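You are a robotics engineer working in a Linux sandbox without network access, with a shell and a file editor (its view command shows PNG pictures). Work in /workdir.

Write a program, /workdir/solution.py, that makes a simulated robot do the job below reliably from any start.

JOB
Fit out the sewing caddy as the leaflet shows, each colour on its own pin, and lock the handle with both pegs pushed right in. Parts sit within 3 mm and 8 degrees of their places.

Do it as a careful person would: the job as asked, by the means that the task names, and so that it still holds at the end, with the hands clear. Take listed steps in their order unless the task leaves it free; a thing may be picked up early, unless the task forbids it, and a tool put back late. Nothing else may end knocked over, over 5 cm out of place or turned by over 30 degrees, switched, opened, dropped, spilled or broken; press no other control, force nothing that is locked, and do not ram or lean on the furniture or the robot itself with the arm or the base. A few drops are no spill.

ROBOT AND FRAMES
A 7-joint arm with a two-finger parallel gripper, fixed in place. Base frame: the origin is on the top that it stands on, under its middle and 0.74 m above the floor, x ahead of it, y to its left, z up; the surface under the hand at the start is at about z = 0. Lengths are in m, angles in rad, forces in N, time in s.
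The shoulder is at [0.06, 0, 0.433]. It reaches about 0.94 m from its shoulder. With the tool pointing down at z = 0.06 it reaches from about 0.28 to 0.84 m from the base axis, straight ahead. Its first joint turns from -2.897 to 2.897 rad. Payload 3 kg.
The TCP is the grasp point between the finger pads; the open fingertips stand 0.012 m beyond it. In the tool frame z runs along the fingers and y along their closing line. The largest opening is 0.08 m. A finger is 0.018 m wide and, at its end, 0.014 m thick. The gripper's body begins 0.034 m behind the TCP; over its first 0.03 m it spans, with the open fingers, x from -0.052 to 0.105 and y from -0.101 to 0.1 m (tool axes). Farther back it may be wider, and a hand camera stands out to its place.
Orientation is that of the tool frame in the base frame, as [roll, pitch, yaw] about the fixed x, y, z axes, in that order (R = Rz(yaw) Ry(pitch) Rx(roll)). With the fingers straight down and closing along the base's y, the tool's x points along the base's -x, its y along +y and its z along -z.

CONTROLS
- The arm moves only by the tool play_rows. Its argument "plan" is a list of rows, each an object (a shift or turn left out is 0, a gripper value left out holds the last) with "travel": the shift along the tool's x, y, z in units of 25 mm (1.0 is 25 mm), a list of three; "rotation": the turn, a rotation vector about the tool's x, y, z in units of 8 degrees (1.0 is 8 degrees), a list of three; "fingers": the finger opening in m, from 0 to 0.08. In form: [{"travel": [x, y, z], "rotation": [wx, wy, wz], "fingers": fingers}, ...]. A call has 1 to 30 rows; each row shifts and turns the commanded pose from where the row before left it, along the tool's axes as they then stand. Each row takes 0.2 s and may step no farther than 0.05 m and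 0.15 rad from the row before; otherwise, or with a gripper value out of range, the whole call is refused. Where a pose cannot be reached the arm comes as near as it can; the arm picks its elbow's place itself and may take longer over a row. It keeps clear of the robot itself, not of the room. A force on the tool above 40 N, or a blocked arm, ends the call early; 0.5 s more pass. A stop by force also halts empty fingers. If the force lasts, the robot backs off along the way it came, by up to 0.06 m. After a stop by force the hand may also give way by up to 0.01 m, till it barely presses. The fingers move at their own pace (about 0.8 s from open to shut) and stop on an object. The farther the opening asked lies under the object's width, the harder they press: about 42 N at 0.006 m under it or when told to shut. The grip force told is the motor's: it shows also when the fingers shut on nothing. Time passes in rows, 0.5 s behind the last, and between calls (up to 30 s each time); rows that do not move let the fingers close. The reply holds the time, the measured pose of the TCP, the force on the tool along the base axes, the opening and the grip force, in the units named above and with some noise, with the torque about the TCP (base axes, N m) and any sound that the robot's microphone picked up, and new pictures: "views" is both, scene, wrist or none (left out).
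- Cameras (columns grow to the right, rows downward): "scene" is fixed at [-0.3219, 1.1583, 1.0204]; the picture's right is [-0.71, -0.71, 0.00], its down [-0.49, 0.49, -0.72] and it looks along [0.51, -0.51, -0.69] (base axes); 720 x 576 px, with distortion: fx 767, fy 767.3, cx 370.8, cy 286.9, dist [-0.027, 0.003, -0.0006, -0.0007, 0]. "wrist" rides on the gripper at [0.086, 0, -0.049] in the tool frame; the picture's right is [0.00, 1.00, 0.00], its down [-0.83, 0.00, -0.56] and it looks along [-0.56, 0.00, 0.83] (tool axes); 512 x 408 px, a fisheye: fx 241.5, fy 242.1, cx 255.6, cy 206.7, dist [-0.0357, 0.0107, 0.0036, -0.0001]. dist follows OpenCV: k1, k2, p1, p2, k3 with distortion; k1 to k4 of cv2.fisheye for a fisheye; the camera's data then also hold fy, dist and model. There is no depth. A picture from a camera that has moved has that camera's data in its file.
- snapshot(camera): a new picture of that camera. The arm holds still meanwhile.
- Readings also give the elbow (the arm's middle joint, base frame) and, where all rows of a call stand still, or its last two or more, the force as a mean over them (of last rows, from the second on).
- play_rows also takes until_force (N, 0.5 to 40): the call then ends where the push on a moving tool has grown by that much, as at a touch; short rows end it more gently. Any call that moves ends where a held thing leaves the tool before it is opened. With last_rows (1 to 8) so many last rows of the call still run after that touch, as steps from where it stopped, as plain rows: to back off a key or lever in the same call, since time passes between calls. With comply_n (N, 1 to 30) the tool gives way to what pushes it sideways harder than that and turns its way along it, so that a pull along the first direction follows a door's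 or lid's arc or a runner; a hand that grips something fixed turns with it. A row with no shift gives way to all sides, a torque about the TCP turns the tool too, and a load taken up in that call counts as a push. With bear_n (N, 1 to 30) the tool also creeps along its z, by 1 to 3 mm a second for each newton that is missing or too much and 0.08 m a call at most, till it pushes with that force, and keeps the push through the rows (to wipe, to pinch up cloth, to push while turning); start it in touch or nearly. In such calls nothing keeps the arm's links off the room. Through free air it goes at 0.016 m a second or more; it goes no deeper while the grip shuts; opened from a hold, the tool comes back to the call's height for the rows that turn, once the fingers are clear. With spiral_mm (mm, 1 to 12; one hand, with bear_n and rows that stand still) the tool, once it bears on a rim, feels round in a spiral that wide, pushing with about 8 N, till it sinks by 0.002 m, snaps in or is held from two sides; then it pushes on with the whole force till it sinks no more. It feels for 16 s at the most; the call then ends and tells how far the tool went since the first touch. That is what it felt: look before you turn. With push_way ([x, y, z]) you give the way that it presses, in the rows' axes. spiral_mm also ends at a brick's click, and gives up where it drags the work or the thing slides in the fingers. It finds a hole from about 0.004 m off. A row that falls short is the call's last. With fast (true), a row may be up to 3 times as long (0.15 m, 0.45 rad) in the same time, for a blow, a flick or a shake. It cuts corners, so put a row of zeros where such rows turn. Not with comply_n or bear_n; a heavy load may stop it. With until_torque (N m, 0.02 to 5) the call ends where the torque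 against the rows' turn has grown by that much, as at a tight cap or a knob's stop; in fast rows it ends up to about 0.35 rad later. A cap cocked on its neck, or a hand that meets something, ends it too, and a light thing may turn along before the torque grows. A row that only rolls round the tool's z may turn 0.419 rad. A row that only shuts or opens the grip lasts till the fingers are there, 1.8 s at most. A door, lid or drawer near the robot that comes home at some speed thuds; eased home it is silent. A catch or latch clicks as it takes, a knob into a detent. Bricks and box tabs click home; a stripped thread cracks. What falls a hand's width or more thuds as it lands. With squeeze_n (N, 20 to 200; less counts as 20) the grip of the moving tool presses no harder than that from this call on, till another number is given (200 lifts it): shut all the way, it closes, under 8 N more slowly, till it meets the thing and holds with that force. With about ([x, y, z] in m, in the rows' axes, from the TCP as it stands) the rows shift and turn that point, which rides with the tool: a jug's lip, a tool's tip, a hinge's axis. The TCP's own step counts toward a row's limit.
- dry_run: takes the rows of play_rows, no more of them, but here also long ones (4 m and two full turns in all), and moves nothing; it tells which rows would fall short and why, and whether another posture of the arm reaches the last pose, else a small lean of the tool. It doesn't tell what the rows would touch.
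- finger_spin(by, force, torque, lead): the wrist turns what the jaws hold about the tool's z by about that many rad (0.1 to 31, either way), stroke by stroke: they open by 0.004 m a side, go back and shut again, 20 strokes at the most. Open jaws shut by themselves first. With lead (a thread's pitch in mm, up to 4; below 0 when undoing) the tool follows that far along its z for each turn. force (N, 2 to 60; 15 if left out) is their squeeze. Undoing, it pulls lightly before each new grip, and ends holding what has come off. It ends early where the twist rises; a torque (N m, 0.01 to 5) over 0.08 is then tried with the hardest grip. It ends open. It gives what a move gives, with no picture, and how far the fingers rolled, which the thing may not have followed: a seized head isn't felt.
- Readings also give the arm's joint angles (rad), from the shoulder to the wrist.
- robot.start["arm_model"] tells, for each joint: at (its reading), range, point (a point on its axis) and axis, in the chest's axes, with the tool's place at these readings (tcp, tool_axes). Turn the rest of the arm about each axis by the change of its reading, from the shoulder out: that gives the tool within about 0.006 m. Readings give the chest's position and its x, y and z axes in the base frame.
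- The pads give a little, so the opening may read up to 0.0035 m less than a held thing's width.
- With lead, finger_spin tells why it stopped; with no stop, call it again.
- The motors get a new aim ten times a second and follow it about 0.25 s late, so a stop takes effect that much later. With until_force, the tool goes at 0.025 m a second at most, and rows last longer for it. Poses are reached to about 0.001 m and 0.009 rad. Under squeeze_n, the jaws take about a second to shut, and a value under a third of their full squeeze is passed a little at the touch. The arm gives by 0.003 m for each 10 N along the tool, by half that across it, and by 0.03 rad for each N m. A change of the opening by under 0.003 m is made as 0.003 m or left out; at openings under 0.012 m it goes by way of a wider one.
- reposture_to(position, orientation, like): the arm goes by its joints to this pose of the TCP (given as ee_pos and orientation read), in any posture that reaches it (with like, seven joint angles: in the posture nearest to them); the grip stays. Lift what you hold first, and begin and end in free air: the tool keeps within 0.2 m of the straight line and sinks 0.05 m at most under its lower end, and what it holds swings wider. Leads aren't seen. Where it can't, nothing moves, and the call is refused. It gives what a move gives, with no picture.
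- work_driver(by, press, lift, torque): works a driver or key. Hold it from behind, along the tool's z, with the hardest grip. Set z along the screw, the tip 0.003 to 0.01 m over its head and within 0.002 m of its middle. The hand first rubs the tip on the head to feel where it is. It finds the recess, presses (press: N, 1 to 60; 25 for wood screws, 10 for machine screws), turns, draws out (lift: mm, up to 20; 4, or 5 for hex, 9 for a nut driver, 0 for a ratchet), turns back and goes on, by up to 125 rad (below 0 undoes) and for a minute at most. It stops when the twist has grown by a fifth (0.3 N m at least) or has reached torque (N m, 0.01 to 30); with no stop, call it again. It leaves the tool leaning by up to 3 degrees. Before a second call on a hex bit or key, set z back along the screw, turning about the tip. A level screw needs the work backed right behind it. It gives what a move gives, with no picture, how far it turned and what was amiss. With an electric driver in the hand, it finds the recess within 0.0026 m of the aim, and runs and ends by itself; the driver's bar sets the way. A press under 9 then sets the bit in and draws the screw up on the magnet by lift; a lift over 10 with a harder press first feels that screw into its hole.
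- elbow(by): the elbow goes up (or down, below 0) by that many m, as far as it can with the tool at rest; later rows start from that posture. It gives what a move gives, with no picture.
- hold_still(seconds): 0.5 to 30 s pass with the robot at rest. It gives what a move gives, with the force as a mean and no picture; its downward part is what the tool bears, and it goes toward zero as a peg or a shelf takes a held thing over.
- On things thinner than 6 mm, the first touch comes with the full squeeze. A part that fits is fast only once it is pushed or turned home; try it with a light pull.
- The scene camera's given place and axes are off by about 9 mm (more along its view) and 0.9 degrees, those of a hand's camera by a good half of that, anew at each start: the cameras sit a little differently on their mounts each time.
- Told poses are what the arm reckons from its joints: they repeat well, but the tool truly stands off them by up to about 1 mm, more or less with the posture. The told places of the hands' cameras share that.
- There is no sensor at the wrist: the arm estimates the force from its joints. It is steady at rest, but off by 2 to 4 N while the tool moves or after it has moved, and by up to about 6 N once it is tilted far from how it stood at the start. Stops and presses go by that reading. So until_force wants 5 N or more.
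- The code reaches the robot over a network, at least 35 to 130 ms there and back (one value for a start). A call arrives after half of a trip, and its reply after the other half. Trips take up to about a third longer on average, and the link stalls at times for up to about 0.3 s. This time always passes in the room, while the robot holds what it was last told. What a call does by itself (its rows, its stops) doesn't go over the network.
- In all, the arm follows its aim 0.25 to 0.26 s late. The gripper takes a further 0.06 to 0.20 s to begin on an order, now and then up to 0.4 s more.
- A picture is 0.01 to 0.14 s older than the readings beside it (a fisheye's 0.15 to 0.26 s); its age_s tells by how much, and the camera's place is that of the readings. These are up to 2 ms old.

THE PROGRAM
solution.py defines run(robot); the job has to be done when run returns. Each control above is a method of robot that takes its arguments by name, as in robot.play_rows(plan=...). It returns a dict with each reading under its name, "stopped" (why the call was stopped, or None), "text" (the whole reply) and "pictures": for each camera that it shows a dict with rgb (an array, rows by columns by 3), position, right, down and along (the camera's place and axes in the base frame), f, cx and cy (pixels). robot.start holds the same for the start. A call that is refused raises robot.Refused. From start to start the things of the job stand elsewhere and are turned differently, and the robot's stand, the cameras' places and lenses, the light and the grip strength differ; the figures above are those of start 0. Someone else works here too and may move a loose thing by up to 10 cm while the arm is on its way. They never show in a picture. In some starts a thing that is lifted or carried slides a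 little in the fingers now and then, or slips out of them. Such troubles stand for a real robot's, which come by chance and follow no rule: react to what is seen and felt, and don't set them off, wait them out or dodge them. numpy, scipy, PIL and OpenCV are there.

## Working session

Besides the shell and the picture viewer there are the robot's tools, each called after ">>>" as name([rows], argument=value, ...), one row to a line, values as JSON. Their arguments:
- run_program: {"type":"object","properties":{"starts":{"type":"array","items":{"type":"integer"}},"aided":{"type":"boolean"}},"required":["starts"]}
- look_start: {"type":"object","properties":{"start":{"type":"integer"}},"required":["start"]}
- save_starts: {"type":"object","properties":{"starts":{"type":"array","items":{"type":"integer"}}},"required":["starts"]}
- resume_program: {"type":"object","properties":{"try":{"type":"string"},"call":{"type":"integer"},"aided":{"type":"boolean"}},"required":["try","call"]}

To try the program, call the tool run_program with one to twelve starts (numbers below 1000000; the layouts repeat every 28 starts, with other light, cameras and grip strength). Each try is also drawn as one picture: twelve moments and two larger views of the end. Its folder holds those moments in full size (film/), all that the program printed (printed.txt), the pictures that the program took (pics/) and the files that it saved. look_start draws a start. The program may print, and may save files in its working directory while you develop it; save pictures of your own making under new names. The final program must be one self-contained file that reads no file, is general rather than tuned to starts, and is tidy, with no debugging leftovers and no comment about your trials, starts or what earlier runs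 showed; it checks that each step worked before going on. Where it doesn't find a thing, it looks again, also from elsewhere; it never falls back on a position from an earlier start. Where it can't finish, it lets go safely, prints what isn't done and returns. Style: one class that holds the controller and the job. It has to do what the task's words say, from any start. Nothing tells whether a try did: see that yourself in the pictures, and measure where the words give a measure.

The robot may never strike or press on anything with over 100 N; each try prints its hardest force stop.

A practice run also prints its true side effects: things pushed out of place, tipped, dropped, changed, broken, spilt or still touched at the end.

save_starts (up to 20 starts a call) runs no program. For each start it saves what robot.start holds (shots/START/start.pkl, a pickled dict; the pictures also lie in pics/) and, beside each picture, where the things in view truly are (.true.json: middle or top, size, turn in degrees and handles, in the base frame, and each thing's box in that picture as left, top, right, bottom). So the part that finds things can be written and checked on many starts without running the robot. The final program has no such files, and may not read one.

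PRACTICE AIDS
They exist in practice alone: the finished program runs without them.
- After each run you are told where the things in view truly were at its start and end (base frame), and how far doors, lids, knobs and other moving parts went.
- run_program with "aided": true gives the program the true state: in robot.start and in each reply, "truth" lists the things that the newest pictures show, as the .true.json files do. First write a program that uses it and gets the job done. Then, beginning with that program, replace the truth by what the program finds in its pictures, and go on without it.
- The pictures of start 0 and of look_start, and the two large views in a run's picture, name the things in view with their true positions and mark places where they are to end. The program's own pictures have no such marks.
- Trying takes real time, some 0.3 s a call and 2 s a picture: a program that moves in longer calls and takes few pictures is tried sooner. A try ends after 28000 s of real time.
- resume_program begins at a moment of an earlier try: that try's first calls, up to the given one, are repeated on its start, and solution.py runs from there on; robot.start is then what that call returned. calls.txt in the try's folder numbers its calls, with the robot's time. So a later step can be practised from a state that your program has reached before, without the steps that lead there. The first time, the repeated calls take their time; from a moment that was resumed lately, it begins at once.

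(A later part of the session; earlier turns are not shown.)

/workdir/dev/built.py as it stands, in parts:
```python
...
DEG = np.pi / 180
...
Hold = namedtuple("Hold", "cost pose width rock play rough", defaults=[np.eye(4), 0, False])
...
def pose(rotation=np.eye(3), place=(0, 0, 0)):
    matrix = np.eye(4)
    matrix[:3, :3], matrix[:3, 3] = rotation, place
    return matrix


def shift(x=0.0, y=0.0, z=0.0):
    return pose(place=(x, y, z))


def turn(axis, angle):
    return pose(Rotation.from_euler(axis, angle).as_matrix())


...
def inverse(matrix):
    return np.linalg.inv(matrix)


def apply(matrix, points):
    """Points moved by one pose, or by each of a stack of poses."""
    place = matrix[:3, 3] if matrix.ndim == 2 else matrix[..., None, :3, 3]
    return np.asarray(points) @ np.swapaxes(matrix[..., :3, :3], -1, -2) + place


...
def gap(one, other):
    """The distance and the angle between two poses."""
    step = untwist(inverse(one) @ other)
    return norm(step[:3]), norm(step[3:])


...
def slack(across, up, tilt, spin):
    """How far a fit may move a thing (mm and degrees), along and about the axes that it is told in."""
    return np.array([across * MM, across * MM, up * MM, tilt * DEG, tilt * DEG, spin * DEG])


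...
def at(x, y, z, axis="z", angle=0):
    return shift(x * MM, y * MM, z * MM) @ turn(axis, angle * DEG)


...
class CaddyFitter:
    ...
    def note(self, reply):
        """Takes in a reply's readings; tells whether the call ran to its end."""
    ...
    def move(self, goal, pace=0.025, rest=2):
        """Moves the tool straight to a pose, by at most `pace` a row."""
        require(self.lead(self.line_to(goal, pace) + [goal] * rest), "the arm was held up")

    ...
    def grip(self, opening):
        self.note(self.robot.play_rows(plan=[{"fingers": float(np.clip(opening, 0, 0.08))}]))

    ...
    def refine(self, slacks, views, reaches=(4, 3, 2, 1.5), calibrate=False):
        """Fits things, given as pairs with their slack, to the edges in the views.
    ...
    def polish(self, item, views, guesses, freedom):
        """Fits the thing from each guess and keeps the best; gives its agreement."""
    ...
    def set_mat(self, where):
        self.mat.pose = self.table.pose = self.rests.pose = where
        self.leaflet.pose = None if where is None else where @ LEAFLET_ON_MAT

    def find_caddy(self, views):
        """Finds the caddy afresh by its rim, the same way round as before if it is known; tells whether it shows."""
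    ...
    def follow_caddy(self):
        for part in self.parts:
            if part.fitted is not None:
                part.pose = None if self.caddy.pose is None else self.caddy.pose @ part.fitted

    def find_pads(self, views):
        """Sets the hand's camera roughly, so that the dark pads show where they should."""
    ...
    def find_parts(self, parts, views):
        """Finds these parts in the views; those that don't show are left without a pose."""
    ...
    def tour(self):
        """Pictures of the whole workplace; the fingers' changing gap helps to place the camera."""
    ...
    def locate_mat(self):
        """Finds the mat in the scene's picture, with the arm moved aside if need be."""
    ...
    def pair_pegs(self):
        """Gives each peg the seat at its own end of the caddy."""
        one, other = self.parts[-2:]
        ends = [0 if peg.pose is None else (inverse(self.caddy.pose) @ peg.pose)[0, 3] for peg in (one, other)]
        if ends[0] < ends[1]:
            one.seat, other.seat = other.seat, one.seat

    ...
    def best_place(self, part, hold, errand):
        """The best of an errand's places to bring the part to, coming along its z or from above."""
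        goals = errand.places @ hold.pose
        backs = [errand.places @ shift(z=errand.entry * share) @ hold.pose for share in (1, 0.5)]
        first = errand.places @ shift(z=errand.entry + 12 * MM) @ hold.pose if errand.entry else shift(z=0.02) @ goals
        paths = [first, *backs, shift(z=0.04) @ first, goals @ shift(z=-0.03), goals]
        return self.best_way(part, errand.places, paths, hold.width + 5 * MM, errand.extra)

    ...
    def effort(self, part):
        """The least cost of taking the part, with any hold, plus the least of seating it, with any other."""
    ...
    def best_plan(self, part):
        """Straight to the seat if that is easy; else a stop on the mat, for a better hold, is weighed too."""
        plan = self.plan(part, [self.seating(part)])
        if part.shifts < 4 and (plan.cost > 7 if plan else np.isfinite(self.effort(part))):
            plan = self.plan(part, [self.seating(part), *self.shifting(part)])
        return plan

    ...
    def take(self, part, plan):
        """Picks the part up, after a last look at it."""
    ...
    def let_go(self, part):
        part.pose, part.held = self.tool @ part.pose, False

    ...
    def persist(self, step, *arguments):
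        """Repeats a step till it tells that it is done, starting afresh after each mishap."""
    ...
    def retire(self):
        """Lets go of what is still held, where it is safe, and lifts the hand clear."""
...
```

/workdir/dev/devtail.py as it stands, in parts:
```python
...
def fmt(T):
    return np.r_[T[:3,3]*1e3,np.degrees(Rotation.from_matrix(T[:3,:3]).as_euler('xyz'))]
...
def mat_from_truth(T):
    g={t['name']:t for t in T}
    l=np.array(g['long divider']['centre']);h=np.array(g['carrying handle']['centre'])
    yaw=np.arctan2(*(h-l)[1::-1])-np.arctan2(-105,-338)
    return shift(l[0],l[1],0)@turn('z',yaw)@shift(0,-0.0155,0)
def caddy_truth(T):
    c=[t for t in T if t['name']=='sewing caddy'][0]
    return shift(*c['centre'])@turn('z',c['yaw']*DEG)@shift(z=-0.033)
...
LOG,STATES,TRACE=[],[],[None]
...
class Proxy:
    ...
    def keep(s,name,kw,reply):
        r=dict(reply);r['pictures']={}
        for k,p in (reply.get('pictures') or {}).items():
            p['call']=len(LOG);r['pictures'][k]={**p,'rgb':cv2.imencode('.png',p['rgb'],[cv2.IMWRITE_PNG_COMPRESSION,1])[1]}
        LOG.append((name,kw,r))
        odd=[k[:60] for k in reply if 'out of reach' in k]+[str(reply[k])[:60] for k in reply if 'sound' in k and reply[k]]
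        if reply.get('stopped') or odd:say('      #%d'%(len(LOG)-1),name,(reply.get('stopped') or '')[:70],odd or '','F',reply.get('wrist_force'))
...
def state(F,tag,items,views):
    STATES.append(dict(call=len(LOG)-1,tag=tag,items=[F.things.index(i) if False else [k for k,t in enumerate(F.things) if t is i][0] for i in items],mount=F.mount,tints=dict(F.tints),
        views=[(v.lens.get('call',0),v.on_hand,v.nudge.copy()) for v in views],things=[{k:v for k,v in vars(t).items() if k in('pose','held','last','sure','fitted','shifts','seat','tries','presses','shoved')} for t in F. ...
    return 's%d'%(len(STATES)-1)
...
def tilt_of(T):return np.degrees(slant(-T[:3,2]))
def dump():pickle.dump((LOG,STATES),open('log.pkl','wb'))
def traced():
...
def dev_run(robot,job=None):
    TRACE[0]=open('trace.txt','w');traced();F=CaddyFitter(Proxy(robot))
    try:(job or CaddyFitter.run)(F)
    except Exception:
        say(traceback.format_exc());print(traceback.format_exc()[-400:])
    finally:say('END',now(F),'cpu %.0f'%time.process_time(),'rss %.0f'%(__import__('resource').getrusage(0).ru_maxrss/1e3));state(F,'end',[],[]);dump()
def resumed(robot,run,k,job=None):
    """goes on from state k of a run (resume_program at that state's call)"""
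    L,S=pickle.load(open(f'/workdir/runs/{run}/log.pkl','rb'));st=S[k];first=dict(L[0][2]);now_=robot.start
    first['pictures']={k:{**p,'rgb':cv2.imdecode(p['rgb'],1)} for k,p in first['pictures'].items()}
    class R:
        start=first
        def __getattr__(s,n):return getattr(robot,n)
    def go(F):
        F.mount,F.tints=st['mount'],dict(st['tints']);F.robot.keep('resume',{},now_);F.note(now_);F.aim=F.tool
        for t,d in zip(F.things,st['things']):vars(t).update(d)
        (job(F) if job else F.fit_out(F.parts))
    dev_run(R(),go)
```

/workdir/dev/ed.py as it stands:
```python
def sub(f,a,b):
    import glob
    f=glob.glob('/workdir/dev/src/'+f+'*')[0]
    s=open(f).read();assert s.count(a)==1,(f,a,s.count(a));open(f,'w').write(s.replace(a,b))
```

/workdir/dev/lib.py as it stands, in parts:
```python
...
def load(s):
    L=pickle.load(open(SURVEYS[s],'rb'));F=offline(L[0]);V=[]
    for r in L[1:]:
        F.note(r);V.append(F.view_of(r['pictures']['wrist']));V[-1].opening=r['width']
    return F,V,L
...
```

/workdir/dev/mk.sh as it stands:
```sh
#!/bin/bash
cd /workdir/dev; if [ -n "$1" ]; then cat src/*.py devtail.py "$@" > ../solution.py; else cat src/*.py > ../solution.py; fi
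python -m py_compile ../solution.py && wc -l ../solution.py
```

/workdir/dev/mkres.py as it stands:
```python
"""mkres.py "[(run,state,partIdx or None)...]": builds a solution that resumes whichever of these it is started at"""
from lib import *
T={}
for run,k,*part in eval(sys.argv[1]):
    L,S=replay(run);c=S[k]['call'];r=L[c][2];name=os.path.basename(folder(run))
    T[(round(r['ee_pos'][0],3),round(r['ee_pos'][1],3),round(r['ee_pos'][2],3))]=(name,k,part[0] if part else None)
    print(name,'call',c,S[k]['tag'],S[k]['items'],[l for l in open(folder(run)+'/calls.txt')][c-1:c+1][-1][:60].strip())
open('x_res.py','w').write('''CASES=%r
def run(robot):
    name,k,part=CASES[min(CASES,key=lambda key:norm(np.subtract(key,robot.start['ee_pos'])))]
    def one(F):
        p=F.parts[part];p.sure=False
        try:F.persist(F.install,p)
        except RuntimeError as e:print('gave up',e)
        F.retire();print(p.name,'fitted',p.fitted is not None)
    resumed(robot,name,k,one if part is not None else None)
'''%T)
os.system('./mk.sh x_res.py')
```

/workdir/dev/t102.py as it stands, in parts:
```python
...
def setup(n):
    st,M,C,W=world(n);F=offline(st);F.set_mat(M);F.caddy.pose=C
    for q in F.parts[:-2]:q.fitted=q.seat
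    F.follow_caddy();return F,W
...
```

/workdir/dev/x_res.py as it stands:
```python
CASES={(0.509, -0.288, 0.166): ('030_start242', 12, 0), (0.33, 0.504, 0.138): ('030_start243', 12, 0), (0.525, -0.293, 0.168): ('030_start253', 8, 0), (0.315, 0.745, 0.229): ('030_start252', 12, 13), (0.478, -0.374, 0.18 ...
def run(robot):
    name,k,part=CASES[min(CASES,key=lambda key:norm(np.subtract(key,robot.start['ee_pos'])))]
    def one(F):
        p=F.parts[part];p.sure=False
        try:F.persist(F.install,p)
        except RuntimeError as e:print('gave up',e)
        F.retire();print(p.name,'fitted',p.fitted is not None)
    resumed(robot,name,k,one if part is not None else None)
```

```bash
cd /workdir/runs; cut -c1-150 035_start252/trace.txt | head -60; grep -n "width\|LOSE\|plan" 033_start243/trace.txt | cut -c1-140
```

```text
== handle #1 t211 s0
  search handle #1 t211 s1
    found s2 cpu 33
      handle 0.56 err[ 2.1 -1.3 -0.4] tilt 90/90 dyaw 0.2
  plan handle cpu 0 None
  plan handle cpu 12 None
  make_way handle #14 t236 s3
  plan handle cpu 0 None
  plan handle cpu 13 None
  plan handle cpu 0 None
  plan handle cpu 12 None
  plan handle cpu 0 None
  plan handle cpu 12 None
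  plan handle cpu 0 None
  plan handle cpu 12 None
  shove [ -0. -45.   0.] #14 t236 [  -0.7 -139.4    9.4   -0.1    0.     0.1] s4
    caddy err[ 1.4 -0.3 -0.3] tilt 0/0 dyaw -0.2 s5
   -> [  -0.6 -179.3    9.2   -0.1   -0.    -0. ]
  -> False cpu 207
== handle #34 t315 s6
  search handle #34 t315 s7
    found s8 cpu 2
      handle 0.61 err[ 1.4 -0.9 -0.1] tilt 91/90 dyaw 0.1
  plan handle cpu 0 None
  plan handle cpu 13 cost 26.3 hold [140.  11.  45.  90.  90.   0.] pick cost 0.0 tilt 1 errand 7.0
  take handle #47 t345 s9
    track handle  0.55 err[ 1.4 -1.2 -0.1] tilt 91/90 dyaw 0.1 s10
    width 9.1 force 34.9
  set_down handle #55 t385 s11
    track handle held 0.52 err[ 0.8 -0.5  1.2] tilt 90/89 dyaw -0.2 s12
      #61 play_rows stopped in row 6: the force on the tool changed by as much as was aske  F [-0.4, 0.9, 2.7]
    release #61 t401 off [191.6 -57.   89.4] F [-0.4, 0.9, 2.7]
  -> False cpu 31
== handle #63 t405 s13
  search handle #63 t405 s14
    found s15 cpu 2
      handle 0.47 err[ -0.9  -2.7 -15.5] tilt 94/108 dyaw 0.3
  plan handle cpu 0 None
  plan handle cpu 6 cost 34.3 hold [140.   8.  80.  90.  90.   0.] pick cost 0.2 tilt 4 errand 15.0
  take handle #77 t430 s16
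    track handle  0.45 err[  0.2  -1.7 -15.6] tilt 94/108 dyaw 0.5 s17
    width 9.8 force 34.5
  set_down handle #85 t462 s18
    track handle held 0.37 err[  1.5  -0.3 -10.6] tilt 93/104 dyaw 0.4 s19
    release #91 t475 off [192.5 -69.5  89.7] F [1.5, 0.4, 4.0]
  -> False cpu 22
== handle #93 t479 s20
  search handle #93 t479 s21
    found s22 cpu 2
      handle 0.57 err[ 1.  -0.6 -5.5] tilt 91/96 dyaw 0.5
  plan handle cpu 0 None
  plan handle cpu 5 cost 42.3 hold [140.  11.  45.  90.  90.   0.] pick cost 0.0 tilt 1 errand 23.0
  take handle #107 t504 s23
    track handle  0.59 err[ 1.2 -0.8 -5.5] tilt 91/96 dyaw 0.9 s24
    width 9.4 force 35.4
  set_down handle #115 t537 s25
    track handle held 0.50 err[ 0.2 -1.5 -9.1] tilt 90/99 dyaw -0.4 s26
    release #121 t549 off [191.6 -70.   89.7] F [1.3, 1.3, 2.8]
  -> False cpu 22
== handle #123 t553 s27
5:  plan long divider cpu 1 None
6:  plan long divider cpu 2 cost 15.2 hold [60.  6. 18. 90.  0.  0.] pick cost 1.7 tilt 5 errand 7.0
9:    width 35.2 force 38.6
18:  plan long divider cpu 0 cost 4.4 hold [ 20.   0.  35. 180.   0.   0.] pick cost 2.4 tilt 46 errand 0.0
21:    LOSE long divider did not come between the fingers #50 t359 s12
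27:  plan long divider cpu 1 cost 2.5 hold [ 60.   0.  35. 180.   0.   0.] pick cost 0.2 tilt 12 errand 0.0
30:    width 5.9 force 39.6
```

View /workdir/runs/035_start252/film.png

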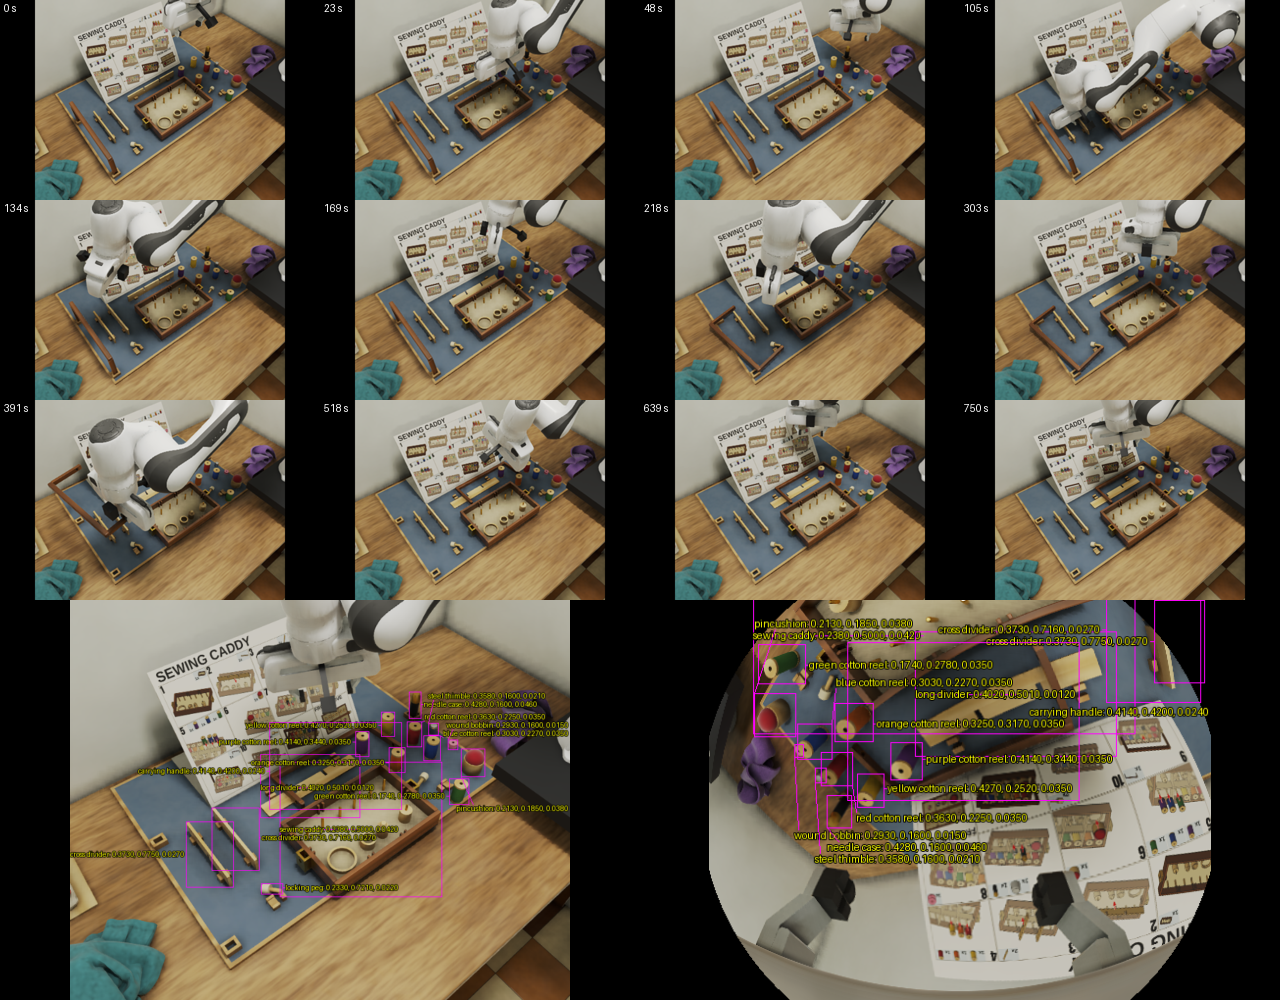

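```bash
cd /workdir/dev; cat > t107.py <<'E'
"""fallen handle on a cleared mat"""
from t102 import *
for n,(x,y,z,roll,yaw) in eval(sys.argv[1]):
    F,W=setup(n);p=F.parts[13];p.fitted=None
    for k in (14,15):F.parts[k].pose=W[k]
    p.pose=F.mat.pose@at(x,y,z,'z',yaw)@turn('x',roll*DEG);t=time.time();print('layout',n,'middle',apply(inverse(F.mat.pose)@p.pose,p.shape.middle).round(3))
    for step in range(4):
        P=F.best_plan(p)
        if not P:print('  no plan; effort',F.effort(p),'%.0fs'%(time.time()-t));break
        w=F.best_place(p,P.hold,P.errand)
        print('  cost %.1f'%P.cost,'hold',fmt(P.hold.pose).round(),'pick %.1f tilt %.0f'%(P.pick.cost,tilt_of(P.pick.first)),'-> seat' if P.errand.entry else fmt(inverse(F.mat.pose)@w.where).round(),'tilt %.0f'%tilt_of(w.first),'%.0fs'%(time.time()-t),flush=True)
        if P.errand.entry:break
        p.pose=w.where;p.shifts+=1
E
export OMP_NUM_THREADS=1; (timeout 560 python t107.py "[(0,(-330,-90,36,90,90)),(1,(-330,-90,36,90,90)),(7,(-330,-90,36,90,90))]" > /tmp/o0 2>&1 & timeout 560 python t107.py "[(2,(-330,-90,36,90,90)),(12,(-330,-90,36,90,90)),(7,(-310,-90,40,-105,90))]" > /tmp/o1 2>&1; wait); cat /tmp/o0 /tmp/o1 | cut -c1-200
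```

```text
layout 0 middle [-0.27 -0.09  0.04]
  cost 15.9 hold [140.  -3.  46. 180. -60.  90.] pick 1.3 tilt 30 [320.  35.   9.   0.   0. -90.] tilt 60 26s
  cost 0.0 hold [ 70.   0. 118. 180.   0.   0.] pick 0.0 tilt 0 -> seat tilt 0 26s
layout 1 middle [-0.27 -0.09  0.04]
  cost 18.8 hold [-140.    3.   81.  180.   70.   90.] pick 1.1 tilt 20 [280.  15.   9.   0.   0. -90.] tilt 70 30s
  cost 0.0 hold [ 70.   0. 118. 180.   0.   0.] pick 0.0 tilt 0 -> seat tilt 0 30s
layout 7 middle [-0.27 -0.09  0.04]
  cost 17.6 hold [140.  -3.  46. 180. -60.  90.] pick 1.5 tilt 30 [280.  15.   9.   0.   0.  90.] tilt 60 29s
  cost 0.5 hold [ 70.   0. 118. 180.   0.   0.] pick 0.0 tilt 0 -> seat tilt 0 29s
layout 2 middle [-0.27 -0.09  0.04]
  cost 15.6 hold [-140.    3.   82.  180.   60.   90.] pick 1.0 tilt 30 [300.  15.   9.   0.   0. -90.] tilt 60 28s
  cost 0.0 hold [ 70.   0. 118. 180.   0.   0.] pick 0.0 tilt 0 -> seat tilt 0 29s
layout 12 middle [-0.27 -0.09  0.04]
  cost 15.9 hold [140.  -3.  46. 180. -60.  90.] pick 1.3 tilt 30 [ 240.   35.    9.    0.    0. -120.] tilt 60 32s
  cost 0.0 hold [ 70.   0. 118. 180.   0.   0.] pick 0.0 tilt 0 -> seat tilt 0 32s
layout 7 middle [-0.37 -0.09  0.02]
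  cost 28.2 hold [-140.  -11.   43.    0.  -80.  -90.] pick 2.8 tilt 5 [-283. -105.   17.  -90.   -0.  -90.] tilt 10 21s
  cost 31.7 hold [140. -11.  80. -90. -90.   0.] pick 0.0 tilt 0 [-342.  -25.   17.  -90.   -0.  -90.] tilt 0 43s
  cost 39.1 hold [ 140.  -10.   49. -180.  -70.   90.] pick 0.9 tilt 20 [320.  15.   9.   0.   0.  90.] tilt 70 67s
  cost 0.5 hold [ 70.   0. 118. 180.   0.   0.] pick 0.0 tilt 0 -> seat tilt 0 67s
```

```bash
cd /workdir/dev; grep -m1 "^== handle" ../runs/031_start280/trace.txt ../runs/031_start282/trace.txt; python - <<'E'
s=open('mkres.py').read()
s=s.replace("""        p=F.parts[part];p.sure=False
""","""        p=F.parts[abs(part)];p.sure=False
        if part<0:
            F.take(p,F.best_plan(p));W=F.mat.pose@at(-300,-90,45,'z',90)@turn('x',25*DEG)
            W=min(W@p.alike,key=lambda w:gap(w,F.tool@p.pose)[1]);F.move(shift(z=.03)@F.aim);F.move(W@inverse(p.pose))
            F.let_go(p);F.grip(.05);p.last,p.pose=p.pose,None;F.move(shift(z=.05)@F.aim)
""")
open('mkres.py','w').write(s)
E
K0=$(grep -m1 "^== handle" ../runs/031_start280/trace.txt | sed 's/.* s//'); K2=$(grep -m1 "^== handle" ../runs/031_start282/trace.txt | sed 's/.* s//'); python mkres.py "[('031_280',$K0,-13),('031_282',$K2,-13),('029_230',7,0),('031_287',198),('031_289',222)]"
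```

```text
../runs/031_start280/trace.txt:== handle #377 t941 s159
../runs/031_start282/trace.txt:== handle #375 t887 s159
1850 ../solution.py
031_start280 call 377 install [19] 378 946.4 s play_rows
031_start282 call 375 install [19] 376 891.5 s play_rows
029_start230 call 47 install [6] 48 124.9 s play_rows
031_start287 call 492 install [20] 493 1237.1 s play_rows
031_start289 call 612 install [21] 613 1555.0 s reposture_to
```

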